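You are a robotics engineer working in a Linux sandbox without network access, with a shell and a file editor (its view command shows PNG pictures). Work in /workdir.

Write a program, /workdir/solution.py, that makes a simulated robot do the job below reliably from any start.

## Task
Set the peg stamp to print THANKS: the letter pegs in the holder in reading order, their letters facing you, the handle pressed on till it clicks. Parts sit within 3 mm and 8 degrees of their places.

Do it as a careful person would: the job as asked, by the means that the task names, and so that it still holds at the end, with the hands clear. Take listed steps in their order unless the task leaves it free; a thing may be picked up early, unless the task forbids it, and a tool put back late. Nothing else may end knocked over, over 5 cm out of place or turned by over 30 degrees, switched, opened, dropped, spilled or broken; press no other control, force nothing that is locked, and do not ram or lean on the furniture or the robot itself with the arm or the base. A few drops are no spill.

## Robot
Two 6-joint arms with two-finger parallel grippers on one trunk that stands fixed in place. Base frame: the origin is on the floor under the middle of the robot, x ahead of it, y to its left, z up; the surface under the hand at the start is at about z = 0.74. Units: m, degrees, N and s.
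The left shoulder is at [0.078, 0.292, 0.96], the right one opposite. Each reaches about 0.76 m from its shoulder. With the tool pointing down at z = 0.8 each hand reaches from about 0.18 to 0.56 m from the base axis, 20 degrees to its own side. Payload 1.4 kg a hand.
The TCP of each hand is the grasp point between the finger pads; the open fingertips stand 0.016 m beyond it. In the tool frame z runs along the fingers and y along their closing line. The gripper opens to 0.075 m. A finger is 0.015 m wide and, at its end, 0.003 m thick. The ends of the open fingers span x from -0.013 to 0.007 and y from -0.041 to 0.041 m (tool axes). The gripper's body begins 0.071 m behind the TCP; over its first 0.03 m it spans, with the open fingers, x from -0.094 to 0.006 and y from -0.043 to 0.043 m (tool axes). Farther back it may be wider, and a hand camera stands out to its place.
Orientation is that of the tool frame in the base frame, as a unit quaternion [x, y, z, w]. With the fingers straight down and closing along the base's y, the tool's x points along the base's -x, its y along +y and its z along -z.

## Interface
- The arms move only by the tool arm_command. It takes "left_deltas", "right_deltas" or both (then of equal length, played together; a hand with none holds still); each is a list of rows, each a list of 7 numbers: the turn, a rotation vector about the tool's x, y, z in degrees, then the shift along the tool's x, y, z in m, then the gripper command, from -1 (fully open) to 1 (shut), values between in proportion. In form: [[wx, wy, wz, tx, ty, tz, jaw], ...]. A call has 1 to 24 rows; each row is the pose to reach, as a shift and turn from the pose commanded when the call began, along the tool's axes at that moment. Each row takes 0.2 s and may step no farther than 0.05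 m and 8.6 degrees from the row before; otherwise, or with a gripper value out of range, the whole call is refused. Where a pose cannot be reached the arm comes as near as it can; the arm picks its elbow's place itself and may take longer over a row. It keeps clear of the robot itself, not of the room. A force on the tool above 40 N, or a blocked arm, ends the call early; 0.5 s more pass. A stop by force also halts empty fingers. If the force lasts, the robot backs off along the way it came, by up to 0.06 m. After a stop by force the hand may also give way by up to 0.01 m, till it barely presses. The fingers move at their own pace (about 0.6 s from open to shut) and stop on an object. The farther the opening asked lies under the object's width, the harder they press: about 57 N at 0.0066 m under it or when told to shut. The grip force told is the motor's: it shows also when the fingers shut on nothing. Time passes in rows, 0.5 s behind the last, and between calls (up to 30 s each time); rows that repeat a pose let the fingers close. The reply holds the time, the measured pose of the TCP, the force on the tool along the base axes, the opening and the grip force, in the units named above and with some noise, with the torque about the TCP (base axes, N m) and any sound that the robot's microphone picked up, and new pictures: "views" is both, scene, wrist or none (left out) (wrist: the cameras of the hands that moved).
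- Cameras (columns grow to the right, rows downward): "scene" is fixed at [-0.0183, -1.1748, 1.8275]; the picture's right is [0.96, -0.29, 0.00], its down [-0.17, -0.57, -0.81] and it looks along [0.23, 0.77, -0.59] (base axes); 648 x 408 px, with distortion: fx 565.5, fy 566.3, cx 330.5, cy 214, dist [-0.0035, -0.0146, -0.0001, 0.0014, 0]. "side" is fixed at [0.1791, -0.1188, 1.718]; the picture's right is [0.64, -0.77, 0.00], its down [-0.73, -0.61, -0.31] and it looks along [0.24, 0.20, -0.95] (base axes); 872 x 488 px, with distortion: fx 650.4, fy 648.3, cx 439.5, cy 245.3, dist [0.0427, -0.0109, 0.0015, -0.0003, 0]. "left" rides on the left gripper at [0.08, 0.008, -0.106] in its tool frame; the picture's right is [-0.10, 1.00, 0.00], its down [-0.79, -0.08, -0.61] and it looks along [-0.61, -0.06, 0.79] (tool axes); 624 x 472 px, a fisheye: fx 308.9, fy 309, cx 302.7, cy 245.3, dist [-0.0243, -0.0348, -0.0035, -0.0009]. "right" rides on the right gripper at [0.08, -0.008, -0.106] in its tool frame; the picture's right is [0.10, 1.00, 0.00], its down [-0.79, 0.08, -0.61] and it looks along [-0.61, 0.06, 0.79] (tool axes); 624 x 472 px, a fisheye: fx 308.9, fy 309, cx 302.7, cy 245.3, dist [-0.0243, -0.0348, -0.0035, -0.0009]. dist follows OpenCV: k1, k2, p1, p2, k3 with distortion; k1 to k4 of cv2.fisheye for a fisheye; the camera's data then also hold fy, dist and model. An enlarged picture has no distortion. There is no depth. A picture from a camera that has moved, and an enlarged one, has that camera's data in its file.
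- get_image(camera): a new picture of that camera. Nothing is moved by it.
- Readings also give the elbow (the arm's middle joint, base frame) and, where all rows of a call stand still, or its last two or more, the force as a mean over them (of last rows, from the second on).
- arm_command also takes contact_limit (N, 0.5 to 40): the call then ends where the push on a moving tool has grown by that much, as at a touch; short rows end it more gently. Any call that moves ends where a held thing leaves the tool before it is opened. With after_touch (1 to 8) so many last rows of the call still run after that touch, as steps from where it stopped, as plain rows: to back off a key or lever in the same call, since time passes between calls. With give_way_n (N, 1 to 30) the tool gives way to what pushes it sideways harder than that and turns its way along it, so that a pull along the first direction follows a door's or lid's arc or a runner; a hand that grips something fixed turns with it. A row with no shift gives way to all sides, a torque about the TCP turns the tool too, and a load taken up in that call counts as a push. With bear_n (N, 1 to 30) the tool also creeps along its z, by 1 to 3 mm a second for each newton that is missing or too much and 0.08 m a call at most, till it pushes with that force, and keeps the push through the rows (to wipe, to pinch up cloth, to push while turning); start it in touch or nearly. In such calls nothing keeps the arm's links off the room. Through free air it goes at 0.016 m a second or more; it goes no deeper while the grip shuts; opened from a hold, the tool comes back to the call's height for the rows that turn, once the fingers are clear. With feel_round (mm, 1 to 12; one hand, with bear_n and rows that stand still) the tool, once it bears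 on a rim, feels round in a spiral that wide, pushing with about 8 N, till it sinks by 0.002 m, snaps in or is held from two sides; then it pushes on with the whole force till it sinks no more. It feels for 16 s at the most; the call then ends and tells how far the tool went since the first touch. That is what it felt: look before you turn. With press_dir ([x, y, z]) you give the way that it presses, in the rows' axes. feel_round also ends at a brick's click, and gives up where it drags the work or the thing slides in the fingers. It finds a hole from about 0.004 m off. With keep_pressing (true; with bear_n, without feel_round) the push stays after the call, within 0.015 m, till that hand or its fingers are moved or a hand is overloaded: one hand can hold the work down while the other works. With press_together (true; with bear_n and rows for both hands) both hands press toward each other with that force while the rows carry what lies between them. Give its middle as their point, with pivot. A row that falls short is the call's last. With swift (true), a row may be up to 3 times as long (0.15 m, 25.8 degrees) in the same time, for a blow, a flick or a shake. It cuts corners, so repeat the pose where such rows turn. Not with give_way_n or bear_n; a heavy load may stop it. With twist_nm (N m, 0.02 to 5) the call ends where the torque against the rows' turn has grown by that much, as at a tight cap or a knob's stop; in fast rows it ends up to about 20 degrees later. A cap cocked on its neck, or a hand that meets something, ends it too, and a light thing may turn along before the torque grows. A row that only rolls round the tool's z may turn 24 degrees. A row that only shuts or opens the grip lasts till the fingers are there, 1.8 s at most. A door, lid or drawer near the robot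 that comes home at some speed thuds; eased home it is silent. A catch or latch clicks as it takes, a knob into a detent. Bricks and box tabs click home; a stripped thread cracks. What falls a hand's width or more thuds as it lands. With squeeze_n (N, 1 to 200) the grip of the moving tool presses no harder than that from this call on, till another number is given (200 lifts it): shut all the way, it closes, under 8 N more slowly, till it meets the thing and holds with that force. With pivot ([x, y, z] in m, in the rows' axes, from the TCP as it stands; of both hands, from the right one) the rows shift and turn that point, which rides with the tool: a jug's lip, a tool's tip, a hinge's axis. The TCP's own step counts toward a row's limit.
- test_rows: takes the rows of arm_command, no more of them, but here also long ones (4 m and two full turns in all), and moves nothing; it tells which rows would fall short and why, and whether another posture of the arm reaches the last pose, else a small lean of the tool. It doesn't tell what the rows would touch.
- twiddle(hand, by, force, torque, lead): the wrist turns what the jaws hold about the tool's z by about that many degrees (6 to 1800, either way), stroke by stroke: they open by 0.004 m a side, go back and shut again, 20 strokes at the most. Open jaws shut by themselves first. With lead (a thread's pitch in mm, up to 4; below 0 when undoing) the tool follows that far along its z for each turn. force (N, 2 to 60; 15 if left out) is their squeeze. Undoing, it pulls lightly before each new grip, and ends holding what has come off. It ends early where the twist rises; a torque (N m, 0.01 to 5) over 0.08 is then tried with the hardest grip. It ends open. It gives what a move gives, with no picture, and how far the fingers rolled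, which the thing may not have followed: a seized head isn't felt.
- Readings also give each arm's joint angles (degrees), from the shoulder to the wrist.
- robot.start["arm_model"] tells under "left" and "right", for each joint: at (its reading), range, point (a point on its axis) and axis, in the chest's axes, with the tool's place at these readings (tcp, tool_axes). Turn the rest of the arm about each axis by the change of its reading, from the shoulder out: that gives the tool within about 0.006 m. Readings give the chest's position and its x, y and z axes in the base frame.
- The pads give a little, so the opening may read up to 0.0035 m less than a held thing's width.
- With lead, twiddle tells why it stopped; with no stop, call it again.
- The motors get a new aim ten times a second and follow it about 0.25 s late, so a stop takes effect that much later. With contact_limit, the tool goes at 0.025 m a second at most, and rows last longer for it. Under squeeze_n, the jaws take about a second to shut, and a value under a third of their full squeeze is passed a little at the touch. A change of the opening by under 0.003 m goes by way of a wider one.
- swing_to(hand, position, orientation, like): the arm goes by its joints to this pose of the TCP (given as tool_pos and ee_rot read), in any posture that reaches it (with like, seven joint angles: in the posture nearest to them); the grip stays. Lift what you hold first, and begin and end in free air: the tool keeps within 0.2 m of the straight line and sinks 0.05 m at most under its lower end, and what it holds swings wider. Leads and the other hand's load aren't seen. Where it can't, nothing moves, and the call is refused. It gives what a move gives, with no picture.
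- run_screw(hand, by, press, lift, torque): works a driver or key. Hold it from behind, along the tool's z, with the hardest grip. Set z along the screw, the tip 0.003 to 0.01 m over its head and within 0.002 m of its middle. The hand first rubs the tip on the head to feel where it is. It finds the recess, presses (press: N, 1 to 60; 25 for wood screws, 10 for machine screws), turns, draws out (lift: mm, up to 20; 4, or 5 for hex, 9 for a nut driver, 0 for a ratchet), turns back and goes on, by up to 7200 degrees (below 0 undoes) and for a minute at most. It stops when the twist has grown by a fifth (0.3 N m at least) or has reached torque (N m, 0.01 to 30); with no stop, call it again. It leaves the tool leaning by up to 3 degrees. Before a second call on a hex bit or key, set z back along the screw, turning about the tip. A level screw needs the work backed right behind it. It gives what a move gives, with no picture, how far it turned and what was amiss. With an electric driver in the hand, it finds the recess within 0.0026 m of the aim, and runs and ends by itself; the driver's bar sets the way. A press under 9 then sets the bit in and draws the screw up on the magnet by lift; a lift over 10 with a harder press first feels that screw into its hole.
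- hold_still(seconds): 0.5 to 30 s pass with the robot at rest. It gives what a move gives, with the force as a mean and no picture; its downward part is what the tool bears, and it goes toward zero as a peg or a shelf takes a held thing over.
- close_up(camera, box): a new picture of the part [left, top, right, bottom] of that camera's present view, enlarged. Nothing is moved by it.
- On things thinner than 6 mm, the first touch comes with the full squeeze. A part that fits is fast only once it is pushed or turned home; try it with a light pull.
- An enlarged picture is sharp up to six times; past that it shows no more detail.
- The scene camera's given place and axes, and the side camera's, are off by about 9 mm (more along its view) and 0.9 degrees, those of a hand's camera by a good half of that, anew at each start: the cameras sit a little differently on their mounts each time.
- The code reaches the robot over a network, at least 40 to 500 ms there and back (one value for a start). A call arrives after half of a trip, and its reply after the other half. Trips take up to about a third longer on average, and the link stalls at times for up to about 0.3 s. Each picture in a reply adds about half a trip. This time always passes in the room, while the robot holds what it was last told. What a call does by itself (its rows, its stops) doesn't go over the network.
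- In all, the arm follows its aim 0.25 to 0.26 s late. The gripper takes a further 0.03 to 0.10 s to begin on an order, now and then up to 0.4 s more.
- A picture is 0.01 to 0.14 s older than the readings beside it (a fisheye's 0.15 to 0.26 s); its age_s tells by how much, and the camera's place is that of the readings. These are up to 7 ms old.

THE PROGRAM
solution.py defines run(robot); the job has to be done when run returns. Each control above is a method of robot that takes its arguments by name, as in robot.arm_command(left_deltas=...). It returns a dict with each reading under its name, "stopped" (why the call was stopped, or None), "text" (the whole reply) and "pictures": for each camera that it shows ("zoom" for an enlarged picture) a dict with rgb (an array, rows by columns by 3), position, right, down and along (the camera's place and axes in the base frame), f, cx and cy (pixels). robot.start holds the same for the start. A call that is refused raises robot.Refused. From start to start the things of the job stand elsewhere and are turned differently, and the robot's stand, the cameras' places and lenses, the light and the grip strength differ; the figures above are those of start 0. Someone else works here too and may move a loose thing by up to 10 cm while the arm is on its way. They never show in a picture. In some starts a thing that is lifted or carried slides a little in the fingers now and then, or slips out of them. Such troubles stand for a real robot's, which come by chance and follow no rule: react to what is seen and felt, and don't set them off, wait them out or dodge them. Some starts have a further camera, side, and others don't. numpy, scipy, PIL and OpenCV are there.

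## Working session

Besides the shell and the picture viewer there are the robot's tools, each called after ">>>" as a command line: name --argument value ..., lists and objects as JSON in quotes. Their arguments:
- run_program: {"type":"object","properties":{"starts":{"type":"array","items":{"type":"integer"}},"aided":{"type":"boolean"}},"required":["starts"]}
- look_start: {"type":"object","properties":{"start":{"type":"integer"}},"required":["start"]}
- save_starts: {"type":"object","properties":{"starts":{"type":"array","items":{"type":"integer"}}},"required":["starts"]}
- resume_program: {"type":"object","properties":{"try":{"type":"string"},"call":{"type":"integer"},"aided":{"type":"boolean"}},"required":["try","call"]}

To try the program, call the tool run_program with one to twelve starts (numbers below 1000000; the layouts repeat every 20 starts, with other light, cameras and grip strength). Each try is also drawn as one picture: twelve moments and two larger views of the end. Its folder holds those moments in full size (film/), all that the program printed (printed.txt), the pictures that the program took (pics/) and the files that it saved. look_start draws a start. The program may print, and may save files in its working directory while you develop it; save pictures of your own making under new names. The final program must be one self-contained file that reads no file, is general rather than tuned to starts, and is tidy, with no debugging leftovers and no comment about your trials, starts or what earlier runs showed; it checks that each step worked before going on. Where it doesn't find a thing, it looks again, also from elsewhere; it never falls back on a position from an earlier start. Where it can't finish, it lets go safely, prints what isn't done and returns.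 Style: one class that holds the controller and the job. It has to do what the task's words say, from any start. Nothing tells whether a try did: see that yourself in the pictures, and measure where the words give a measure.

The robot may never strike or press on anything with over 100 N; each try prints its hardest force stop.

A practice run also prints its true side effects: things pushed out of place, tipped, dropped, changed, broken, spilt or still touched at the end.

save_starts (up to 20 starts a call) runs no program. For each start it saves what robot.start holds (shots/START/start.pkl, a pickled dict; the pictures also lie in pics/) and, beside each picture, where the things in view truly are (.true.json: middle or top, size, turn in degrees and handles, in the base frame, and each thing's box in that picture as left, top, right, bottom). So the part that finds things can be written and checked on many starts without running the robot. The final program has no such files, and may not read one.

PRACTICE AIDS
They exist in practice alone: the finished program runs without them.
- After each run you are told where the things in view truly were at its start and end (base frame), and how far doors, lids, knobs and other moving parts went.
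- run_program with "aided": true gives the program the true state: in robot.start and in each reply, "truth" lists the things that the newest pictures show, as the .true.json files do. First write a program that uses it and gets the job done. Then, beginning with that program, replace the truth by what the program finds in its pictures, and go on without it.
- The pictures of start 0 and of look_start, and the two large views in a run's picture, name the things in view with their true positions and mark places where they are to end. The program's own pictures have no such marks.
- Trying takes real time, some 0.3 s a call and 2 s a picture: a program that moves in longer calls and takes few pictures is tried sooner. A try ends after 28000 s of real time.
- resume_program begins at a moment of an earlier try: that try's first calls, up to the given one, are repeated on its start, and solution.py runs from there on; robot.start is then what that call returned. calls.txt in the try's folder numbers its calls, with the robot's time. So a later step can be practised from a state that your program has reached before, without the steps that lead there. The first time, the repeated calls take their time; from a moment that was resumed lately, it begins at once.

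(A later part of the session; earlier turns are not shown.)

>>> run_program --starts '[110,111,112,113,114,115,116,117,118,119]'

```text
start 110: the program ran to its end; ended at 697 s after 326 calls; force stops 0; side effects: none; picture: runs/024_start110/film.png
truly, at the start (base frame, m): letter peg middle [0.264, 0.229, 0.761], turned -16.0 degrees; letter peg middle [0.556, -0.163, 0.761], turned 157.0 degrees; letter peg middle [0.351, 0.057, 0.761], turned -8.0 degrees; letter peg middle [0.361, 0.357, 0.761], turned -54.0 degrees; letter peg middle [0.467, 0.188, 0.761], turned -13.0 degrees; letter peg middle [0.35, 0.178, 0.761], turned -148.0 degrees; stamp handle middle [0.487, -0.012, 0.753], turned -69.0 degrees; letter rack middle [0.425, 0.25, 0.75], turned -90.0 degrees; dispenser rod middle [0.522, -0.391, 0.766], turned -57.0 degrees; pink postal box right inner wall middle [0.373, 0.468, 0.741], turned to 0.0 degrees (shut 90.0, open 0.0); rod rest middle [0.55, -0.395, 0.753], turned -90.0 degrees; peg holder middle [0.425, 0.065, 0.758], turned -90.0 degrees; pink postal box right wall top middle [0.373, 0.494, 0.741], turned to 0.0 degrees (shut 90.0, open 0.0); rod knob middle [0.576, -0.436, 0.764], turned 87.0 degrees; pink postal box right front ear middle [0.297, 0.524, 0.741], turned to -0.0 degrees (shut 90.0, open 0.0); pink postal box right outer wall middle [0.373, 0.52, 0.741], turned to 0.0 degrees (shut 90.0, open 0.0)
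truly, at the end (base frame, m): letter peg middle [0.425, 0.114, 0.767], turned -90.0 degrees; letter peg middle [0.425, 0.095, 0.767], turned -90.0 degrees; letter peg middle [0.426, 0.075, 0.767], turned -90.0 degrees; letter peg middle [0.425, 0.055, 0.767], turned -90.0 degrees; letter peg middle [0.426, 0.035, 0.767], turned -89.0 degrees; letter peg middle [0.425, 0.015, 0.767], turned -89.0 degrees; stamp handle middle [0.426, 0.065, 0.8], turned 90.0 degrees; pink postal box right front ear middle [0.297, 0.524, 0.741], turned to -0.0 degrees (shut 90.0, open 0.0); pink postal box right inner wall middle [0.373, 0.468, 0.741], turned to 0.0 degrees (shut 90.0, open 0.0); pink postal box right wall top middle [0.373, 0.494, 0.741], turned to 0.0 degrees (shut 90.0, open 0.0); pink postal box right outer wall middle [0.373, 0.52, 0.741], turned to 0.0 degrees (shut 90.0, open 0.0); pink postal box front wall middle [0.296, 0.635, 0.741], turned to 0.0 degrees (shut 90.0, open 0.0); pink postal box right back ear middle [0.449, 0.524, 0.741], turned to 0.0 degrees (shut 90.0, open 0.0); pink postal box middle [0.373, 0.635, 0.741], turned -90.0 degrees; letter rack middle [0.425, 0.25, 0.75], turned -90.0 degrees; dispenser rod middle [0.522, -0.391, 0.766], turned -57.0 degrees
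truly, parts that move: pink postal box right inner wall turns from 90 (shut) to 0 (open) degrees: 0 at the start, 0 to 0 on the way, 0 at the end; pink postal box right wall top turns from 90 (shut) to 0 (open) degrees: 0 at the start, 0 to 0 on the way, 0 at the end; pink postal box right front ear turns from 90 (shut) to 0 (open) degrees: -0 at the start, -0 to -0 on the way, -0 at the end; pink postal box right outer wall turns from 90 (shut) to 0 (open) degrees: 0 at the start, 0 to 0 on the way, 0 at the end; pink postal box right back ear turns from 90 (shut) to 0 (open) degrees: 0 at the start, 0 to 0 on the way, 0 at the end; pink postal box front wall turns from 90 (shut) to 0 (open) degrees: 0 at the start, 0 to 0 on the way, 0 at the end; pink postal box right lid wing turns from 90 (shut) to 0 (open) degrees: 0 at the start, 0 to 0 on the way, 0 at the end
The stamp is set to THANKS.

start 111: the program ran to its end; ended at 622 s after 363 calls; force stops 0; side effects: none; picture: runs/024_start111/film.png
truly, at the start (base frame, m): letter peg middle [0.395, -0.053, 0.761], turned 36.0 degrees; letter peg middle [0.348, 0.01, 0.761], turned 27.0 degrees; letter peg middle [0.612, -0.249, 0.761], turned 78.0 degrees; letter peg middle [0.32, 0.068, 0.761], turned 129.0 degrees; letter peg middle [0.378, -0.2, 0.761], turned 41.0 degrees; letter peg middle [0.562, -0.201, 0.761], turned 59.0 degrees; stamp handle middle [0.646, -0.12, 0.761], turned -94.0 degrees; letter rack middle [0.475, 0.1, 0.75], turned -90.0 degrees; letter rack middle [0.475, -0.27, 0.75], turned -90.0 degrees; peg holder middle [0.475, -0.085, 0.758], turned -90.0 degrees; handle rest middle [0.575, -0.085, 0.749], turned -90.0 degrees; pink postal box right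 inner wall middle [0.423, 0.318, 0.741], turned to 0.0 degrees (shut 90.0, open 0.0); pink postal box right wall top middle [0.423, 0.344, 0.741], turned to 0.0 degrees (shut 90.0, open 0.0); pink postal box right front ear middle [0.347, 0.374, 0.741], turned to -0.0 degrees (shut 90.0, open 0.0); pink postal box right outer wall middle [0.423, 0.37, 0.741], turned to 0.0 degrees (shut 90.0, open 0.0); dispenser rod middle [0.572, -0.541, 0.766], turned -57.0 degrees
truly, at the end (base frame, m): letter peg middle [0.475, -0.035, 0.767], turned -90.0 degrees; letter peg middle [0.475, -0.055, 0.767], turned -90.0 degrees; letter peg middle [0.476, -0.075, 0.767], turned -90.0 degrees; letter peg middle [0.475, -0.094, 0.767], turned -90.0 degrees; letter peg middle [0.476, -0.114, 0.767], turned -90.0 degrees; letter peg middle [0.476, -0.134, 0.767], turned -90.0 degrees; stamp handle middle [0.475, -0.085, 0.8], turned -90.0 degrees; pink postal box front wall middle [0.346, 0.485, 0.741], turned to 0.0 degrees (shut 90.0, open 0.0); pink postal box right front ear middle [0.347, 0.374, 0.741], turned to -0.0 degrees (shut 90.0, open 0.0); pink postal box left front ear middle [0.347, 0.596, 0.741], turned to -0.0 degrees (shut 90.0, open 0.0); pink postal box middle [0.423, 0.485, 0.741], turned -90.0 degrees; pink postal box right outer wall middle [0.423, 0.37, 0.741], turned to 0.0 degrees (shut 90.0, open 0.0); pink postal box right wall top middle [0.423, 0.344, 0.741], turned to 0.0 degrees (shut 90.0, open 0.0); pink postal box right inner wall middle [0.423, 0.318, 0.741], turned to 0.0 degrees (shut 90.0, open 0.0); pink postal box left outer wall middle [0.423, 0.6, 0.741], turned to 0.0 degrees (shut 90.0, open 0.0); pink postal box left wall top middle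 [0.423, 0.626, 0.741], turned to 0.0 degrees (shut 90.0, open 0.0)
truly, parts that move: pink postal box right inner wall turns from 90 (shut) to 0 (open) degrees: 0 at the start, 0 to 0 on the way, 0 at the end; pink postal box right wall top turns from 90 (shut) to 0 (open) degrees: 0 at the start, 0 to 0 on the way, 0 at the end; pink postal box right front ear turns from 90 (shut) to 0 (open) degrees: -0 at the start, -0 to -0 on the way, -0 at the end; pink postal box right outer wall turns from 90 (shut) to 0 (open) degrees: 0 at the start, 0 to 0 on the way, 0 at the end; pink postal box right back ear turns from 90 (shut) to 0 (open) degrees: 0 at the start, 0 to 0 on the way, 0 at the end; pink postal box front wall turns from 90 (shut) to 0 (open) degrees: 0 at the start, 0 to 0 on the way, 0 at the end; pink postal box left front ear turns from 90 (shut) to 0 (open) degrees: -0 at the start, -0 to -0 on the way, -0 at the end; pink postal box left outer wall turns from 90 (shut) to 0 (open) degrees: 0 at the start, 0 to 0 on the way, 0 at the end
The stamp is set to THANKS.

start 112: the program ran to its end; ended at 665 s after 387 calls; force stops 0; side effects: none; picture: runs/024_start112/film.png
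truly, at the start (base frame, m): letter peg middle [0.566, -0.1, 0.761], turned 54.0 degrees; letter peg middle [0.333, -0.059, 0.761], turned -26.0 degrees; letter peg middle [0.459, -0.056, 0.761], turned -53.0 degrees; letter peg middle [0.573, 0.13, 0.761], turned 173.0 degrees; letter peg middle [0.521, -0.082, 0.761], turned 52.0 degrees; letter peg middle [0.468, 0.059, 0.761], turned 171.0 degrees; stamp handle middle [0.311, 0.109, 0.753], turned 67.0 degrees; letter rack middle [0.425, -0.12, 0.75], turned -90.0 degrees; peg holder middle [0.425, 0.065, 0.758], turned -90.0 degrees; letter rack middle [0.425, 0.25, 0.75], turned -90.0 degrees; dispenser rod middle [0.522, -0.391, 0.766], turned -57.0 degrees; handle rest middle [0.525, 0.065, 0.749], turned -90.0 degrees; rod rest middle [0.55, -0.395, 0.753], turned -90.0 degrees; rod knob middle [0.576, -0.436, 0.764], turned 87.0 degrees; leaflet middle [0.718, 0.073, 0.873], turned -89.0 degrees; pink postal box right inner wall middle [0.373, 0.468, 0.741], turned to 0.0 degrees (shut 90.0, open 0.0)
truly, at the end (base frame, m): letter peg middle [0.425, 0.115, 0.767], turned -90.0 degrees; letter peg middle [0.425, 0.095, 0.767], turned -91.0 degrees; letter peg middle [0.426, 0.075, 0.767], turned -90.0 degrees; letter peg middle [0.425, 0.056, 0.767], turned -90.0 degrees; letter peg middle [0.425, 0.036, 0.767], turned -90.0 degrees; letter peg middle [0.425, 0.016, 0.767], turned -90.0 degrees; stamp handle middle [0.425, 0.065, 0.8], turned 90.0 degrees; pink postal box right front ear middle [0.297, 0.524, 0.741], turned to -0.0 degrees (shut 90.0, open 0.0); pink postal box right inner wall middle [0.373, 0.468, 0.741], turned to 0.0 degrees (shut 90.0, open 0.0); pink postal box right wall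 top middle [0.373, 0.494, 0.741], turned to 0.0 degrees (shut 90.0, open 0.0); pink postal box right outer wall middle [0.373, 0.52, 0.741], turned to 0.0 degrees (shut 90.0, open 0.0); pink postal box middle [0.373, 0.635, 0.741], turned -90.0 degrees; letter rack middle [0.425, 0.25, 0.75], turned -90.0 degrees; dispenser rod middle [0.522, -0.391, 0.766], turned -57.0 degrees; pink postal box back wall middle [0.451, 0.635, 0.741], turned to -0.0 degrees (shut 90.0, open 0.0); pink postal box right lid wing middle [0.529, 0.535, 0.741], turned to 0.0 degrees (shut 90.0, open 0.0)
truly, parts that move: pink postal box right inner wall turns from 90 (shut) to 0 (open) degrees: 0 at the start, 0 to 0 on the way, 0 at the end; pink postal box right wall top turns from 90 (shut) to 0 (open) degrees: 0 at the start, 0 to 0 on the way, 0 at the end; pink postal box right back ear turns from 90 (shut) to 0 (open) degrees: 0 at the start, 0 to 0 on the way, 0 at the end; pink postal box right front ear turns from 90 (shut) to 0 (open) degrees: -0 at the start, -0 to -0 on the way, -0 at the end; pink postal box right outer wall turns from 90 (shut) to 0 (open) degrees: 0 at the start, 0 to 0 on the way, 0 at the end; pink postal box back wall turns from 90 (shut) to 0 (open) degrees: -0 at the start, -0 to -0 on the way, -0 at the end; pink postal box front wall turns from 90 (shut) to 0 (open) degrees: 0 at the start, 0 to 0 on the way, 0 at the end; pink postal box right lid wing turns from 90 (shut) to 0 (open) degrees: 0 at the start, 0 to 0 on the way, 0 at the end
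The stamp is set to THANKS.

start 113: the program ran to its end; ended at 559 s after 340 calls; force stops 0; side effects: none; picture: runs/024_start113/film.png
truly, at the start (base frame, m): letter peg middle [0.537, 0.231, 0.761], turned -135.0 degrees; letter peg middle [0.449, 0.139, 0.761], turned 36.0 degrees; letter peg middle [0.458, 0.025, 0.761], turned -11.0 degrees; letter peg middle [0.403, 0.135, 0.761], turned -20.0 degrees; letter peg middle [0.669, -0.045, 0.761], turned -110.0 degrees; letter peg middle [0.499, 0.372, 0.761], turned 180.0 degrees; stamp handle middle [0.666, 0.106, 0.769], turned 107.0 degrees; pink postal box right front ear middle [0.397, 0.574, 0.741], turned to -0.0 degrees (shut 90.0, open 0.0); pink postal box right inner wall middle [0.473, 0.518, 0.741], turned to 0.0 degrees (shut 90.0, open 0.0); pink postal box right wall top middle [0.473, 0.544, 0.741], turned to 0.0 degrees (shut 90.0, open 0.0); pink postal box front wall middle [0.396, 0.685, 0.741], turned to 0.0 degrees (shut 90.0, open 0.0); pink postal box right outer wall middle [0.473, 0.57, 0.741], turned to 0.0 degrees (shut 90.0, open 0.0); pink postal box middle [0.473, 0.685, 0.741], turned -90.0 degrees; pink postal box right back ear middle [0.549, 0.574, 0.741], turned to 0.0 degrees (shut 90.0, open 0.0); pink postal box left front ear middle [0.397, 0.796, 0.741], turned to -0.0 degrees (shut 90.0, open 0.0); letter rack middle [0.525, 0.3, 0.75], turned -90.0 degrees
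truly, at the end (base frame, m): letter peg middle [0.525, 0.164, 0.767], turned -90.0 degrees; letter peg middle [0.525, 0.144, 0.767], turned -89.0 degrees; letter peg middle [0.525, 0.125, 0.767], turned -90.0 degrees; letter peg middle [0.525, 0.105, 0.767], turned -90.0 degrees; letter peg middle [0.526, 0.085, 0.767], turned -90.0 degrees; letter peg middle [0.526, 0.065, 0.767], turned -90.0 degrees; stamp handle middle [0.525, 0.115, 0.8], turned 90.0 degrees; pink postal box right front ear middle [0.397, 0.574, 0.741], turned to -0.0 degrees (shut 90.0, open 0.0); pink postal box right inner wall middle [0.473, 0.518, 0.741], turned to 0.0 degrees (shut 90.0, open 0.0); pink postal box right wall top middle [0.473, 0.544, 0.741], turned to 0.0 degrees (shut 90.0, open 0.0); pink postal box right outer wall middle [0.473, 0.57, 0.741], turned to 0.0 degrees (shut 90.0, open 0.0); pink postal box front wall middle [0.396, 0.685, 0.741], turned to 0.0 degrees (shut 90.0, open 0.0); letter rack middle [0.525, 0.3, 0.75], turned -90.0 degrees; pink postal box right back ear middle [0.549, 0.574, 0.741], turned to 0.0 degrees (shut 90.0, open 0.0); pink postal box middle [0.473, 0.685, 0.741], turned -90.0 degrees
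truly, parts that move: pink postal box right front ear turns from 90 (shut) to 0 (open) degrees: -0 at the start, -0 to -0 on the way, -0 at the end; pink postal box right inner wall turns from 90 (shut) to 0 (open) degrees: 0 at the start, 0 to 0 on the way, 0 at the end; pink postal box right wall top turns from 90 (shut) to 0 (open) degrees: 0 at the start, 0 to 0 on the way, 0 at the end; pink postal box front wall turns from 90 (shut) to 0 (open) degrees: 0 at the start, 0 to 0 on the way, 0 at the end; pink postal box right outer wall turns from 90 (shut) to 0 (open) degrees: 0 at the start, 0 to 0 on the way, 0 at the end; pink postal box right back ear turns from 90 (shut) to 0 (open) degrees: 0 at the start, 0 to 0 on the way, 0 at the end; pink postal box left front ear turns from 90 (shut) to 0 (open) degrees: -0 at the start, -0 to -0 on the way, -0 at the end; pink postal box right lid wing turns from 90 (shut) to 0 (open) degrees: 0 at the start, 0 to 0 on the way, 0 at the end
The stamp is set to THANKS.

start 114: the program ran to its end; ended at 579 s after 342 calls; force stops 0; side effects: none; picture: runs/024_start114/film.png
truly, at the start (base frame, m): letter peg middle [0.365, -0.013, 0.761], turned 127.0 degrees; letter peg middle [0.428, 0.067, 0.761], turned 78.0 degrees; letter peg middle [0.406, 0.147, 0.761], turned 178.0 degrees; letter peg middle [0.384, 0.23, 0.761], turned -48.0 degrees; letter peg middle [0.359, 0.146, 0.761], turned -34.0 degrees; letter peg middle [0.462, 0.123, 0.761], turned 48.0 degrees; stamp handle middle [0.574, -0.015, 0.764], turned 3.0 degrees; letter rack middle [0.525, 0.25, 0.75], turned -90.0 degrees; peg holder middle [0.525, 0.065, 0.758], turned -90.0 degrees; letter rack middle [0.525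, -0.12, 0.75], turned -90.0 degrees; pink postal box right inner wall middle [0.473, 0.468, 0.741], turned to 0.0 degrees (shut 90.0, open 0.0); handle rest middle [0.625, 0.065, 0.749], turned -90.0 degrees; pink postal box right wall top middle [0.473, 0.494, 0.741], turned to 0.0 degrees (shut 90.0, open 0.0); pink postal box right front ear middle [0.397, 0.524, 0.741], turned to -0.0 degrees (shut 90.0, open 0.0); pink postal box right outer wall middle [0.473, 0.52, 0.741], turned to 0.0 degrees (shut 90.0, open 0.0); pink postal box right back ear middle [0.549, 0.524, 0.741], turned to 0.0 degrees (shut 90.0, open 0.0)
truly, at the end (base frame, m): letter peg middle [0.525, 0.115, 0.767], turned -90.0 degrees; letter peg middle [0.525, 0.094, 0.767], turned -90.0 degrees; letter peg middle [0.526, 0.075, 0.767], turned -90.0 degrees; letter peg middle [0.525, 0.055, 0.767], turned -90.0 degrees; letter peg middle [0.525, 0.035, 0.767], turned -90.0 degrees; letter peg middle [0.525, 0.016, 0.767], turned -90.0 degrees; stamp handle middle [0.525, 0.065, 0.8], turned -90.0 degrees; pink postal box right front ear middle [0.397, 0.524, 0.741], turned to -0.0 degrees (shut 90.0, open 0.0); pink postal box right inner wall middle [0.473, 0.468, 0.741], turned to 0.0 degrees (shut 90.0, open 0.0); pink postal box right wall top middle [0.473, 0.494, 0.741], turned to 0.0 degrees (shut 90.0, open 0.0); pink postal box right outer wall middle [0.473, 0.52, 0.741], turned to 0.0 degrees (shut 90.0, open 0.0); pink postal box front wall middle [0.396, 0.635, 0.741], turned to 0.0 degrees (shut 90.0, open 0.0); pink postal box middle [0.473, 0.635, 0.741], turned -90.0 degrees; pink postal box right back ear middle [0.549, 0.524, 0.741], turned to 0.0 degrees (shut 90.0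, open 0.0); letter rack middle [0.525, 0.25, 0.75], turned -90.0 degrees; pink postal box left front ear middle [0.397, 0.746, 0.741], turned to -0.0 degrees (shut 90.0, open 0.0)
truly, parts that move: pink postal box right inner wall turns from 90 (shut) to 0 (open) degrees: 0 at the start, 0 to 0 on the way, 0 at the end; pink postal box right wall top turns from 90 (shut) to 0 (open) degrees: 0 at the start, 0 to 0 on the way, 0 at the end; pink postal box right front ear turns from 90 (shut) to 0 (open) degrees: -0 at the start, -0 to -0 on the way, -0 at the end; pink postal box right outer wall turns from 90 (shut) to 0 (open) degrees: 0 at the start, 0 to 0 on the way, 0 at the end; pink postal box right back ear turns from 90 (shut) to 0 (open) degrees: 0 at the start, 0 to 0 on the way, 0 at the end; pink postal box right lid wing turns from 90 (shut) to 0 (open) degrees: 0 at the start, 0 to 0 on the way, 0 at the end; pink postal box front wall turns from 90 (shut) to 0 (open) degrees: 0 at the start, 0 to 0 on the way, 0 at the end; pink postal box left front ear turns from 90 (shut) to 0 (open) degrees: -0 at the start, -0 to -0 on the way, -0 at the end
The stamp is set to THANKS.

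start 115: the program ran to its end; ended at 560 s after 313 calls; force stops 0; side effects: none; picture: runs/024_start115/film.png
truly, at the start (base frame, m): letter peg middle [0.32, 0.103, 0.761], turned -11.0 degrees; letter peg middle [0.297, 0.189, 0.761], turned -112.0 degrees; letter peg middle [0.563, -0.035, 0.761], turned -10.0 degrees; letter peg middle [0.301, 0.313, 0.761], turned -65.0 degrees; letter peg middle [0.283, -0.17, 0.761], turned 79.0 degrees; letter peg middle [0.418, 0.353, 0.761], turned 97.0 degrees; stamp handle middle [0.52, 0.089, 0.79], turned -100.0 degrees; letter rack middle [0.425, -0.12, 0.75], turned -90.0 degrees; peg holder middle [0.425, 0.065, 0.758], turned -90.0 degrees; letter rack middle [0.425, 0.25, 0.75], turned -90.0 degrees; handle rest middle [0.52, 0.089, 0.749], turned -100.0 degrees; dispenser rod middle [0.522, -0.391, 0.766], turned -57.0 degrees; leaflet middle [0.699, 0.05, 0.873], turned -86.0 degrees; pink postal box right inner wall middle [0.373, 0.468, 0.741], turned to 0.0 degrees (shut 90.0, open 0.0); rod rest middle [0.55, -0.395, 0.753], turned -90.0 degrees; pink postal box right wall top middle [0.373, 0.494, 0.741], turned to 0.0 degrees (shut 90.0, open 0.0)
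truly, at the end (base frame, m): letter peg middle [0.425, 0.114, 0.767], turned -90.0 degrees; letter peg middle [0.426, 0.094, 0.767], turned -90.0 degrees; letter peg middle [0.425, 0.075, 0.767], turned -89.0 degrees; letter peg middle [0.425, 0.055, 0.767], turned -90.0 degrees; letter peg middle [0.426, 0.035, 0.767], turned -90.0 degrees; letter peg middle [0.426, 0.015, 0.767], turned -90.0 degrees; stamp handle middle [0.425, 0.065, 0.8], turned -90.0 degrees; pink postal box right inner wall middle [0.373, 0.468, 0.741], turned to 0.0 degrees (shut 90.0, open 0.0); pink postal box front wall middle [0.296, 0.635, 0.741], turned to 0.0 degrees (shut 90.0, open 0.0); pink postal box middle [0.373, 0.635, 0.741], turned -90.0 degrees; letter rack middle [0.425, 0.25, 0.75], turned -90.0 degrees; dispenser rod middle [0.522, -0.391, 0.766], turned -57.0 degrees; pink postal box back wall middle [0.45, 0.635, 0.741], turned to -0.0 degrees (shut 90.0, open 0.0); rod rest middle [0.55, -0.395, 0.753], turned -90.0 degrees; pink postal box right lid wing middle [0.529, 0.535, 0.741], turned to 0.0 degrees (shut 90.0, open 0.0); rod knob middle [0.576, -0.436, 0.764], turned 87.0 degrees
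truly, parts that move: pink postal box right inner wall turns from 90 (shut) to 0 (open) degrees: 0 at the start, 0 to 0 on the way, 0 at the end; pink postal box right wall top turns from 90 (shut) to 0 (open) degrees: 0 at the start, 0 to 0 on the way, 0 at the end; pink postal box right outer wall turns from 90 (shut) to 0 (open) degrees: 0 at the start, 0 to 0 on the way, 0 at the end; pink postal box right back ear turns from 90 (shut) to 0 (open) degrees: 0 at the start, 0 to 0 on the way, 0 at the end; pink postal box right front ear turns from 90 (shut) to 0 (open) degrees: -0 at the start, -0 to -0 on the way, -0 at the end; pink postal box front wall turns from 90 (shut) to 0 (open) degrees: 0 at the start, 0 to 0 on the way, 0 at the end; pink postal box back wall turns from 90 (shut) to 0 (open) degrees: -0 at the start, -0 to -0 on the way, -0 at the end; pink postal box right lid wing turns from 90 (shut) to 0 (open) degrees: 0 at the start, 0 to 0 on the way, 0 at the end
The stamp is set to THANKS.

start 116: the program ran to its end; ended at 640 s after 340 calls; force stops 0; side effects: none; picture: runs/024_start116/film.png
truly, at the start (base frame, m): letter peg middle [0.415, -0.091, 0.761], turned 176.0 degrees; letter peg middle [0.298, -0.011, 0.761], turned 131.0 degrees; letter peg middle [0.297, 0.052, 0.761], turned -167.0 degrees; letter peg middle [0.205, 0.205, 0.761], turned 176.0 degrees; letter peg middle [0.247, 0.141, 0.761], turned 85.0 degrees; letter peg middle [0.269, -0.119, 0.761], turned 8.0 degrees; stamp handle middle [0.547, -0.012, 0.765], turned 100.0 degrees; letter rack middle [0.375, -0.17, 0.75], turned -90.0 degrees; letter rack middle [0.375, 0.2, 0.75], turned -90.0 degrees; peg holder middle [0.375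, 0.015, 0.758], turned -90.0 degrees; handle rest middle [0.475, 0.015, 0.749], turned -90.0 degrees; pink postal box right inner wall middle [0.323, 0.418, 0.741], turned to 0.0 degrees (shut 90.0, open 0.0); pink postal box right wall top middle [0.323, 0.444, 0.741], turned to 0.0 degrees (shut 90.0, open 0.0); dispenser rod middle [0.472, -0.441, 0.766], turned -57.0 degrees; leaflet middle [0.667, 0.04, 0.873], turned -89.0 degrees; pink postal box right outer wall middle [0.323, 0.47, 0.741], turned to 0.0 degrees (shut 90.0, open 0.0)
truly, at the end (base frame, m): letter peg middle [0.375, 0.064, 0.767], turned -90.0 degrees; letter peg middle [0.375, 0.044, 0.767], turned -90.0 degrees; letter peg middle [0.375, 0.024, 0.767], turned -90.0 degrees; letter peg middle [0.376, 0.005, 0.767], turned -90.0 degrees; letter peg middle [0.376, -0.015, 0.767], turned -89.0 degrees; letter peg middle [0.376, -0.035, 0.767], turned -90.0 degrees; stamp handle middle [0.375, 0.015, 0.8], turned 90.0 degrees; pink postal box right front ear middle [0.247, 0.474, 0.741], turned to -0.0 degrees (shut 90.0, open 0.0); pink postal box right inner wall middle [0.323, 0.418, 0.741], turned to 0.0 degrees (shut 90.0, open 0.0); pink postal box right wall top middle [0.323, 0.444, 0.741], turned to 0.0 degrees (shut 90.0, open 0.0); pink postal box right outer wall middle [0.323, 0.47, 0.741], turned to 0.0 degrees (shut 90.0, open 0.0); pink postal box right back ear middle [0.399, 0.474, 0.741], turned to 0.0 degrees (shut 90.0, open 0.0); pink postal box front wall middle [0.246, 0.585, 0.741], turned to 0.0 degrees (shut 90.0, open 0.0); pink postal box middle [0.323, 0.585, 0.741], turned -90.0 degrees; dispenser rod middle [0.472, -0.441, 0.766], turned -57.0 degrees; pink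 postal box back wall middle [0.4, 0.585, 0.741], turned to -0.0 degrees (shut 90.0, open 0.0)
truly, parts that move: pink postal box right inner wall turns from 90 (shut) to 0 (open) degrees: 0 at the start, 0 to 0 on the way, 0 at the end; pink postal box right wall top turns from 90 (shut) to 0 (open) degrees: 0 at the start, 0 to 0 on the way, 0 at the end; pink postal box right outer wall turns from 90 (shut) to 0 (open) degrees: 0 at the start, 0 to 0 on the way, 0 at the end; pink postal box right front ear turns from 90 (shut) to 0 (open) degrees: -0 at the start, -0 to -0 on the way, -0 at the end; pink postal box right back ear turns from 90 (shut) to 0 (open) degrees: 0 at the start, 0 to 0 on the way, 0 at the end; pink postal box front wall turns from 90 (shut) to 0 (open) degrees: 0 at the start, 0 to 0 on the way, 0 at the end; pink postal box back wall turns from 90 (shut) to 0 (open) degrees: -0 at the start, -0 to -0 on the way, -0 at the end; pink postal box right lid wing turns from 90 (shut) to 0 (open) degrees: 0 at the start, 0 to 0 on the way, 0 at the end
The stamp is set to THANKS.

start 117: the program ran to its end; ended at 713 s after 390 calls; force stops 0; side effects: none; picture: runs/024_start117/film.png
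truly, at the start (base frame, m): letter peg middle [0.395, 0.296, 0.761], turned -92.0 degrees; letter peg middle [0.577, -0.129, 0.761], turned -66.0 degrees; letter peg middle [0.32, -0.08, 0.761], turned -5.0 degrees; letter peg middle [0.362, -0.005, 0.761], turned 155.0 degrees; letter peg middle [0.336, 0.117, 0.761], turned 163.0 degrees; letter peg middle [0.556, 0.132, 0.761], turned 97.0 degrees; stamp handle middle [0.547, 0.264, 0.753], turned 125.0 degrees; pink postal box right inner wall middle [0.373, 0.418, 0.741], turned to 0.0 degrees (shut 90.0, open 0.0); pink postal box right wall top middle [0.373, 0.444, 0.741], turned to 0.0 degrees (shut 90.0, open 0.0); letter rack middle [0.425, 0.2, 0.75], turned -90.0 degrees; pink postal box right outer wall middle [0.373, 0.47, 0.741], turned to 0.0 degrees (shut 90.0, open 0.0); pink postal box right front ear middle [0.297, 0.474, 0.741], turned to -0.0 degrees (shut 90.0, open 0.0); dispenser rod middle [0.522, -0.441, 0.766], turned -57.0 degrees; pink postal box right back ear middle [0.449, 0.474, 0.741], turned to 0.0 degrees (shut 90.0, open 0.0); rod rest middle [0.55, -0.445, 0.753], turned -90.0 degrees; letter rack middle [0.425, -0.17, 0.75], turned -90.0 degrees
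truly, at the end (base frame, m): letter peg middle [0.425, 0.064, 0.767], turned -89.0 degrees; letter peg middle [0.425, 0.044, 0.767], turned -90.0 degrees; letter peg middle [0.425, 0.024, 0.767], turned -90.0 degrees; letter peg middle [0.425, 0.005, 0.767], turned -90.0 degrees; letter peg middle [0.425, -0.015, 0.767], turned -90.0 degrees; letter peg middle [0.425, -0.035, 0.767], turned -90.0 degrees; stamp handle middle [0.425, 0.015, 0.8], turned 90.0 degrees; pink postal box right front ear middle [0.297, 0.474, 0.741], turned to -0.0 degrees (shut 90.0, open 0.0); pink postal box right wall top middle [0.373, 0.444, 0.741], turned to 0.0 degrees (shut 90.0, open 0.0); pink postal box right outer wall middle [0.373, 0.47, 0.741], turned to 0.0 degrees (shut 90.0, open 0.0); pink postal box right inner wall middle [0.373, 0.418, 0.741], turned to 0.0 degrees (shut 90.0, open 0.0); pink postal box front wall middle [0.296, 0.585, 0.741], turned to 0.0 degrees (shut 90.0, open 0.0); pink postal box middle [0.373, 0.585, 0.741], turned -90.0 degrees; pink postal box right back ear middle [0.449, 0.474, 0.741], turned to 0.0 degrees (shut 90.0, open 0.0); pink postal box back wall middle [0.45, 0.585, 0.741], turned to -0.0 degrees (shut 90.0, open 0.0); dispenser rod middle [0.522, -0.441, 0.766], turned -57.0 degrees
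truly, parts that move: pink postal box right inner wall turns from 90 (shut) to 0 (open) degrees: 0 at the start, 0 to 0 on the way, 0 at the end; pink postal box right wall top turns from 90 (shut) to 0 (open) degrees: 0 at the start, 0 to 0 on the way, 0 at the end; pink postal box right outer wall turns from 90 (shut) to 0 (open) degrees: 0 at the start, 0 to 0 on the way, 0 at the end; pink postal box right front ear turns from 90 (shut) to 0 (open) degrees: -0 at the start, -0 to -0 on the way, -0 at the end; pink postal box right back ear turns from 90 (shut) to 0 (open) degrees: 0 at the start, 0 to 0 on the way, 0 at the end; pink postal box right lid wing turns from 90 (shut) to 0 (open) degrees: 0 at the start, 0 to 0 on the way, 0 at the end; pink postal box front wall turns from 90 (shut) to 0 (open) degrees: 0 at the start, 0 to 0 on the way, 0 at the end; pink postal box back wall turns from 90 (shut) to 0 (open) degrees: -0 at the start, -0 to -0 on the way, -0 at the end
The stamp is set to THANKS.

start 118: the program ran to its end; ended at 695 s after 362 calls; force stops 0; side effects: none; picture: runs/024_start118/film.png
truly, at the start (base frame, m): letter peg middle [0.435, 0.045, 0.761], turned 62.0 degrees; letter peg middle [0.648, -0.211, 0.761], turned -156.0 degrees; letter peg middle [0.44, 0.005, 0.761], turned -134.0 degrees; letter peg middle [0.385, 0.115, 0.761], turned 32.0 degrees; letter peg middle [0.385, -0.068, 0.761], turned 116.0 degrees; letter peg middle [0.453, -0.043, 0.761], turned 176.0 degrees; stamp handle middle [0.577, -0.111, 0.764], turned 10.0 degrees; letter rack middle [0.525, 0.15, 0.75], turned -90.0 degrees; peg holder middle [0.525, -0.034, 0.758], turned -90.0 degrees; letter rack middle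 [0.525, -0.22, 0.75], turned -90.0 degrees; pink postal box right inner wall middle [0.473, 0.368, 0.741], turned to 0.0 degrees (shut 90.0, open 0.0); handle rest middle [0.625, -0.035, 0.749], turned -90.0 degrees; pink postal box right wall top middle [0.473, 0.394, 0.741], turned to 0.0 degrees (shut 90.0, open 0.0); pink postal box right front ear middle [0.397, 0.424, 0.741], turned to -0.0 degrees (shut 90.0, open 0.0); pink postal box right outer wall middle [0.473, 0.42, 0.741], turned to 0.0 degrees (shut 90.0, open 0.0)
truly, at the end (base frame, m): letter peg middle [0.525, 0.015, 0.767], turned -90.0 degrees; letter peg middle [0.526, -0.006, 0.767], turned -90.0 degrees; letter peg middle [0.525, -0.025, 0.767], turned -90.0 degrees; letter peg middle [0.525, -0.045, 0.767], turned -90.0 degrees; letter peg middle [0.526, -0.065, 0.767], turned -90.0 degrees; letter peg middle [0.526, -0.085, 0.767], turned -91.0 degrees; stamp handle middle [0.526, -0.035, 0.8], turned -90.0 degrees; pink postal box right front ear middle [0.397, 0.424, 0.741], turned to -0.0 degrees (shut 90.0, open 0.0); pink postal box front wall middle [0.396, 0.535, 0.741], turned to 0.0 degrees (shut 90.0, open 0.0); pink postal box right outer wall middle [0.473, 0.42, 0.741], turned to 0.0 degrees (shut 90.0, open 0.0); pink postal box right wall top middle [0.473, 0.394, 0.741], turned to 0.0 degrees (shut 90.0, open 0.0); pink postal box right inner wall middle [0.473, 0.368, 0.741], turned to 0.0 degrees (shut 90.0, open 0.0); pink postal box middle [0.473, 0.535, 0.741], turned -90.0 degrees; pink postal box left front ear middle [0.397, 0.647, 0.741], turned to -0.0 degrees (shut 90.0, open 0.0); pink postal box left outer wall middle [0.473, 0.65, 0.741], turned to 0.0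 degrees (shut 90.0, open 0.0); pink postal box right back ear middle [0.549, 0.424, 0.741], turned to 0.0 degrees (shut 90.0, open 0.0)
truly, parts that move: pink postal box right inner wall turns from 90 (shut) to 0 (open) degrees: 0 at the start, 0 to 0 on the way, 0 at the end; pink postal box right wall top turns from 90 (shut) to 0 (open) degrees: 0 at the start, 0 to 0 on the way, 0 at the end; pink postal box right front ear turns from 90 (shut) to 0 (open) degrees: -0 at the start, -0 to -0 on the way, -0 at the end; pink postal box right outer wall turns from 90 (shut) to 0 (open) degrees: 0 at the start, 0 to 0 on the way, 0 at the end; pink postal box right back ear turns from 90 (shut) to 0 (open) degrees: 0 at the start, 0 to 0 on the way, 0 at the end; pink postal box front wall turns from 90 (shut) to 0 (open) degrees: 0 at the start, 0 to 0 on the way, 0 at the end; pink postal box left front ear turns from 90 (shut) to 0 (open) degrees: -0 at the start, -0 to -0 on the way, -0 at the end; pink postal box left outer wall turns from 90 (shut) to 0 (open) degrees: 0 at the start, 0 to 0 on the way, 0 at the end
Setback: the arm was stopped on its way.
The stamp is set to THANKS.

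start 119: the program ran to its end; ended at 581 s after 309 calls; force stops 0; side effects: none; picture: runs/024_start119/film.png
truly, at the start (base frame, m): letter peg middle [0.461, 0.14, 0.761], turned -40.0 degrees; letter peg middle [0.221, -0.089, 0.761], turned -177.0 degrees; letter peg middle [0.423, 0.039, 0.761], turned 72.0 degrees; letter peg middle [0.425, 0.29, 0.761], turned -16.0 degrees; letter peg middle [0.28, -0.087, 0.761], turned 153.0 degrees; letter peg middle [0.426, -0.015, 0.761], turned 12.0 degrees; stamp handle middle [0.291, 0.042, 0.753], turned -72.0 degrees; letter rack middle [0.375, 0.2, 0.75], turned -90.0 degrees; letter rack middle [0.375, -0.17, 0.75], turned -90.0 degrees; peg holder middle [0.375, 0.015, 0.758], turned -90.0 degrees; handle rest middle [0.475, 0.015, 0.749], turned -90.0 degrees; pink postal box right inner wall middle [0.323, 0.418, 0.741], turned to 0.0 degrees (shut 90.0, open 0.0); pink postal box right wall top middle [0.323, 0.444, 0.741], turned to 0.0 degrees (shut 90.0, open 0.0); pink postal box right outer wall middle [0.323, 0.47, 0.741], turned to 0.0 degrees (shut 90.0, open 0.0); pink postal box right back ear middle [0.399, 0.474, 0.741], turned to 0.0 degrees (shut 90.0, open 0.0); pink postal box right front ear middle [0.247, 0.474, 0.741], turned to -0.0 degrees (shut 90.0, open 0.0)
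truly, at the end (base frame, m): letter peg middle [0.376, 0.065, 0.767], turned -90.0 degrees; letter peg middle [0.376, 0.045, 0.767], turned -90.0 degrees; letter peg middle [0.375, 0.026, 0.767], turned -90.0 degrees; letter peg middle [0.376, 0.005, 0.767], turned -90.0 degrees; letter peg middle [0.375, -0.014, 0.767], turned -90.0 degrees; letter peg middle [0.375, -0.034, 0.767], turned -89.0 degrees; stamp handle middle [0.376, 0.015, 0.8], turned 90.0 degrees; pink postal box right front ear middle [0.247, 0.474, 0.741], turned to -0.0 degrees (shut 90.0, open 0.0); pink postal box right wall top middle [0.323, 0.444, 0.741], turned to 0.0 degrees (shut 90.0, open 0.0); pink postal box right inner wall middle [0.323, 0.418, 0.741], turned to 0.0 degrees (shut 90.0, open 0.0); pink postal box right outer wall middle [0.323, 0.47, 0.741], turned to 0.0 degrees (shut 90.0, open 0.0); pink postal box front wall middle [0.246, 0.585, 0.741], turned to 0.0 degrees (shut 90.0, open 0.0); pink postal box right back ear middle [0.399, 0.474, 0.741], turned to 0.0 degrees (shut 90.0, open 0.0); pink postal box middle [0.323, 0.585, 0.741], turned -90.0 degrees; dispenser rod middle [0.472, -0.441, 0.766], turned -57.0 degrees; pink postal box back wall middle [0.401, 0.585, 0.741], turned to -0.0 degrees (shut 90.0, open 0.0)
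truly, parts that move: pink postal box right inner wall turns from 90 (shut) to 0 (open) degrees: 0 at the start, 0 to 0 on the way, 0 at the end; pink postal box right wall top turns from 90 (shut) to 0 (open) degrees: 0 at the start, 0 to 0 on the way, 0 at the end; pink postal box right outer wall turns from 90 (shut) to 0 (open) degrees: 0 at the start, 0 to 0 on the way, 0 at the end; pink postal box right back ear turns from 90 (shut) to 0 (open) degrees: 0 at the start, 0 to 0 on the way, 0 at the end; pink postal box right front ear turns from 90 (shut) to 0 (open) degrees: -0 at the start, -0 to -0 on the way, -0 at the end; pink postal box front wall turns from 90 (shut) to 0 (open) degrees: 0 at the start, 0 to 0 on the way, 0 at the end; pink postal box back wall turns from 90 (shut) to 0 (open) degrees: -0 at the start, -0 to -0 on the way, -0 at the end; pink postal box right lid wing turns from 90 (shut) to 0 (open) degrees: 0 at the start, 0 to 0 on the way, 0 at the end
The stamp is set to THANKS.
```

```bash
cd /workdir; cat pq.py; ls runs/024_start118 runs/024_start118/film; head -5 runs/024_start118/calls.txt; tail -12 runs/024_start118/calls.txt; cat runs/024_start118/printed.txt; ls runs/024_start118/pics | tail -8
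```

```text
import sys,glob,os,cv2,json,numpy as np
# pq.py RUN            -> string of calls ; pq.py RUN cols size a b [step] -> montage of pictures for calls a..b
d='runs/'+sys.argv[1]
C=[l.split() for l in open(d+'/calls.txt') if l.strip()]
fs=sorted([f for f in glob.glob(d+'/pics/*.png') if not os.path.basename(f).startswith('000')],key=lambda f:int(os.path.basename(f).split('_')[0]))
P={}
for c in C:
    if c[3] in('get_image','close_up'): P[int(c[0])]=fs.pop(0)
if len(sys.argv)==2:
    s=''.join({'get_image':'G','close_up':'z'}.get(c[3],'.') for c in C)
    for i in range(0,len(s),100): print('%3d'%(i+1),' '.join(s[j:j+10] for j in range(i,min(i+100,len(s)),10)))
    print('lowest camera z',min((json.load(open(f[:-4]+'.json'))['position'][2],k) for k,f in P.items()))
else:
    cols,size,a,b=map(int,sys.argv[2:6]);ims=[]
    for k in [k for k in P if a<=k<=b]:
        im=cv2.imread(P[k]);s=size/max(im.shape[:2]);im=cv2.resize(im,None,fx=s,fy=s,interpolation=cv2.INTER_AREA)
        c=np.zeros((size,size,3),np.uint8);c[:im.shape[0],:im.shape[1]]=im[:size,:size];cv2.putText(c,str(k),(4,18),0,.6,(0,0,255),2);ims.append(c)
    while len(ims)%cols: ims.append(0*ims[0])
    cv2.imwrite('v/m.png',np.vstack([np.hstack(ims[i:i+cols]) for i in range(0,len(ims),cols)]))
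runs/024_start118:
calls.txt
film
film.png
pics
printed.txt
solution.py

runs/024_start118/film:
00_0s.png
01_26s.png
02_51s.png
03_81s.png
04_115s.png
05_183s.png
06_231s.png
07_291s.png
08_366s.png
09_454s.png
10_568s.png
11_695s.png
1 0.2 s get_image
2 0.5 s get_image
3 3.2 s arm_command
4 5.0 s arm_command
5 5.2 s get_image
351 675.4 s arm_command
352 675.6 s close_up
353 676.2 s close_up
354 680.3 s arm_command
355 682.1 s arm_command
356 683.2 s arm_command
357 684.5 s arm_command
358 686.7 s arm_command
359 688.0 s arm_command
360 688.2 s close_up
361 689.6 s close_up
362 694.5 s arm_command
Setback: the arm was stopped on its way.
The stamp is set to THANKS.
395_zoom.json
395_zoom.png
396_zoom.json
396_zoom.png
403_zoom.json
403_zoom.png
404_zoom.json
404_zoom.png
```

View /workdir/runs/024_start118/film.png

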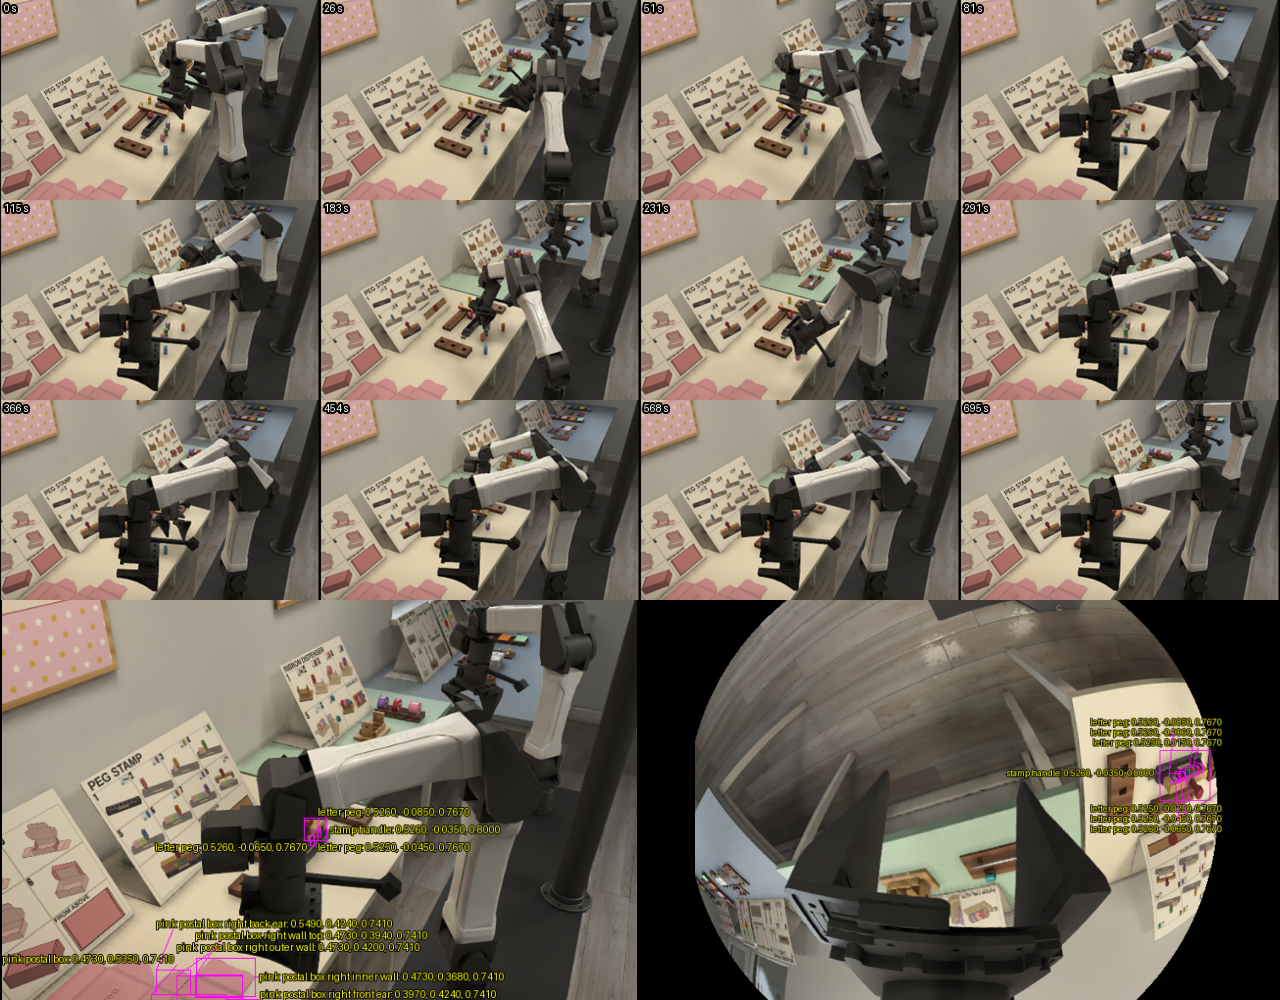

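```bash
cd /workdir && cat > endv.py <<'E'
import sys,glob,os,cv2,numpy as np
ims=[]
for d in sorted(glob.glob('runs/%s_*'%sys.argv[1])):
    fs=sorted(glob.glob(d+'/pics/*_zoom.png'),key=lambda f:int(os.path.basename(f).split('_')[0]))
    im=cv2.imread(fs[-1]);S=400;s=S/max(im.shape[:2]);im=cv2.resize(im,None,fx=s,fy=s,interpolation=cv2.INTER_AREA)
    c=np.zeros((S,S,3),np.uint8);c[:im.shape[0],:im.shape[1]]=im[:S,:S];cv2.putText(c,d.split('start')[1],(4,22),0,.8,(0,0,255),2);ims.append(c)
while len(ims)%4: ims.append(0*ims[0])
cv2.imwrite('v/end.png',np.vstack([np.hstack(ims[i:i+4]) for i in range(0,len(ims),4)]))
E
python endv.py 024; python pq.py 024_start118; awk '{d=$2-p; p=$2; printf "%s:%s%.1f ", $1, substr($4,1,1), d}' runs/024_start118/calls.txt | fold -w 200; grep -v "arm_command$\|get_image$\|close_up$" runs/024_start118/calls.txt | head
```

```text
  1 GG..Gz.Gz. ..Gz..Gz.G z.Gz..Gz.G z...Gz.Gz. ..Gz..Gz.G z..Gz..Gz. .Gz..Gz..z .z.....z.. .z.......G z..z.z....
101 z.zz..zz.. .....zz..G z..z.z...z ...zz..... zz.......z z.Gz.Gz..z .z...z...z z...zz.... ....zz.Gz. ..z.z....z
201 ..zz..zz.. ....zz.Gz. ...z....z. ...z..zz.. ..zz...... ...zz..Gz. ..z.z..... z..zz....z z......... .zz.zz.Gz.
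301 .Gz..Gz... z...z...z. ..z....... Gz...z.z.. ..z....zz. .zz......z z.
lowest camera z (0.8137, 195)
1:g0.2 2:g0.3 3:a2.7 4:a1.8 5:g0.2 6:c1.1 7:a6.8 8:g0.3 9:c0.8 10:a6.4 11:a4.7 12:a0.9 13:g0.3 14:c0.9 15:a2.0 16:a4.0 17:g0.2 18:c0.9 19:a3.9 20:g0.2 21:c1.0 22:a3.8 23:g0.2 24:c1.1 25:a5.9 26:a3.5 2
7:g0.3 28:c0.7 29:a4.9 30:g0.2 31:c0.9 32:a5.4 33:a0.9 34:a3.8 35:g0.2 36:c1.5 37:a8.2 38:g0.2 39:c0.9 40:a3.9 41:a4.8 42:a3.3 43:g0.3 44:c0.9 45:a3.0 46:a3.8 47:g0.2 48:c0.9 49:a4.5 50:g0.2 51:c0.7 5
2:a6.2 53:a1.1 54:g0.3 55:c0.8 56:a6.1 57:a1.0 58:g0.2 59:c0.9 60:a7.1 61:a2.7 62:g0.2 63:c0.9 64:a34.3 65:a4.1 66:g0.2 67:c0.8 68:a2.7 69:a4.8 70:c0.2 71:a2.5 72:c0.3 73:a1.6 74:a2.2 75:a1.3 76:a1.4 
77:a1.7 78:c0.3 79:a1.7 80:a2.8 81:a1.7 82:c0.3 83:a2.3 84:a1.7 85:a1.2 86:a1.4 87:a2.1 88:a2.4 89:a2.5 90:g0.3 91:c0.8 92:a2.6 93:a2.6 94:c0.2 95:a2.6 96:c0.2 97:a1.7 98:a2.2 99:a1.3 100:a2.0 101:c0.
2 102:a4.4 103:c0.3 104:c0.6 105:a2.8 106:a1.7 107:c0.2 108:c0.6 109:a1.8 110:a1.3 111:a3.1 112:a1.2 113:a1.3 114:a2.2 115:a1.3 116:c0.2 117:c0.7 118:a5.5 119:a4.4 120:g0.2 121:c0.9 122:a2.3 123:a3.6 
124:c0.2 125:a2.8 126:c0.4 127:a2.5 128:a1.5 129:a2.0 130:c0.2 131:a1.7 132:a2.8 133:a1.7 134:c0.3 135:c0.5 136:a2.0 137:a1.3 138:a2.2 139:a1.3 140:a1.6 141:c0.2 142:c0.5 143:a1.8 144:a1.4 145:a3.1 14
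6:a1.1 147:a1.4 148:a2.1 149:a1.4 150:c0.2 151:c0.6 152:a3.1 153:g0.2 154:c0.8 155:a4.1 156:g0.2 157:c0.7 158:a2.4 159:a2.6 160:c0.2 161:a2.4 162:c0.3 163:a2.4 164:a1.3 165:a1.8 166:c0.2 167:a1.6 168:
a2.2 169:a1.8 170:c0.2 171:c0.6 172:a1.9 173:a2.3 174:a2.0 175:c0.2 176:c0.7 177:a2.0 178:a1.4 179:a1.3 180:a3.4 181:a1.2 182:a1.3 183:a2.2 184:a1.5 185:c0.2 186:c0.5 187:a3.7 188:g0.2 189:c0.7 190:a2
.1 191:a4.6 192:a3.8 193:c0.2 194:a2.4 195:c0.2 196:a1.7 197:a2.2 198:a1.4 199:a1.8 200:c0.2 201:a5.1 202:a1.8 203:c0.2 204:c0.6 205:a3.2 206:a1.7 207:c0.2 208:c0.9 209:a1.6 210:a3.4 211:a1.1 212:a1.4
 213:a2.1 214:a1.6 215:c0.2 216:c0.5 217:a3.8 218:g0.2 219:c0.7 220:a2.2 221:a4.8 222:a4.7 223:a1.6 224:c0.2 225:a2.5 226:a1.3 227:a1.4 228:a1.3 229:c0.2 230:a2.4 231:a1.4 232:a1.4 233:a1.7 234:c0.3 2
35:a4.0 236:a4.7 237:c0.3 238:c0.6 239:a1.7 240:a2.2 241:a1.3 242:a1.7 243:c0.3 244:c0.6 245:a1.7 246:a3.4 247:a4.3 248:a4.4 249:a4.3 250:a1.2 251:a1.3 252:a2.2 253:a1.5 254:c0.2 255:c0.9 256:a5.5 257
:a4.8 258:g0.2 259:c0.7 260:a2.7 261:a4.2 262:a4.4 263:c0.2 264:a2.5 265:c0.3 266:a1.7 267:a2.2 268:a1.3 269:a1.4 270:a1.8 271:c0.2 272:a4.2 273:a1.8 274:c0.3 275:c0.5 276:a2.0 277:a1.4 278:a2.2 279:a
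1.9 280:c0.2 281:c0.6 282:a1.8 283:a1.3 284:a1.4 285:a3.1 286:a4.8 287:a1.2 288:a1.1 289:a1.3 290:a2.2 291:a1.5 292:c0.3 293:c0.6 294:a4.1 295:c0.3 296:c0.6 297:a5.2 298:g0.2 299:c0.8 300:a6.5 301:a0.
9 302:g0.3 303:c0.8 304:a7.8 305:a4.6 306:g0.3 307:c0.9 308:a5.1 309:a4.8 310:a2.9 311:c0.2 312:a3.8 313:a1.4 314:a1.3 315:c0.3 316:a2.5 317:a1.4 318:a2.0 319:c0.2 320:a2.0 321:a2.5 322:a2.0 323:c0.2 
324:a2.4 325:a1.7 326:a1.2 327:a1.3 328:a2.1 329:a2.4 330:a2.0 331:g0.3 332:c0.9 333:a3.8 334:a4.8 335:a2.8 336:c0.2 337:a2.5 338:c0.2 339:a1.8 340:a2.1 341:a1.4 342:a1.9 343:c0.3 344:a1.6 345:a4.7 34
6:a1.6 347:a2.5 348:c0.2 349:c0.7 350:a2.8 351:a1.8 352:c0.2 353:c0.6 354:a4.1 355:a1.8 356:a1.1 357:a1.3 358:a2.2 359:a1.3 360:c0.2 361:c1.4 362:a4.9 
```

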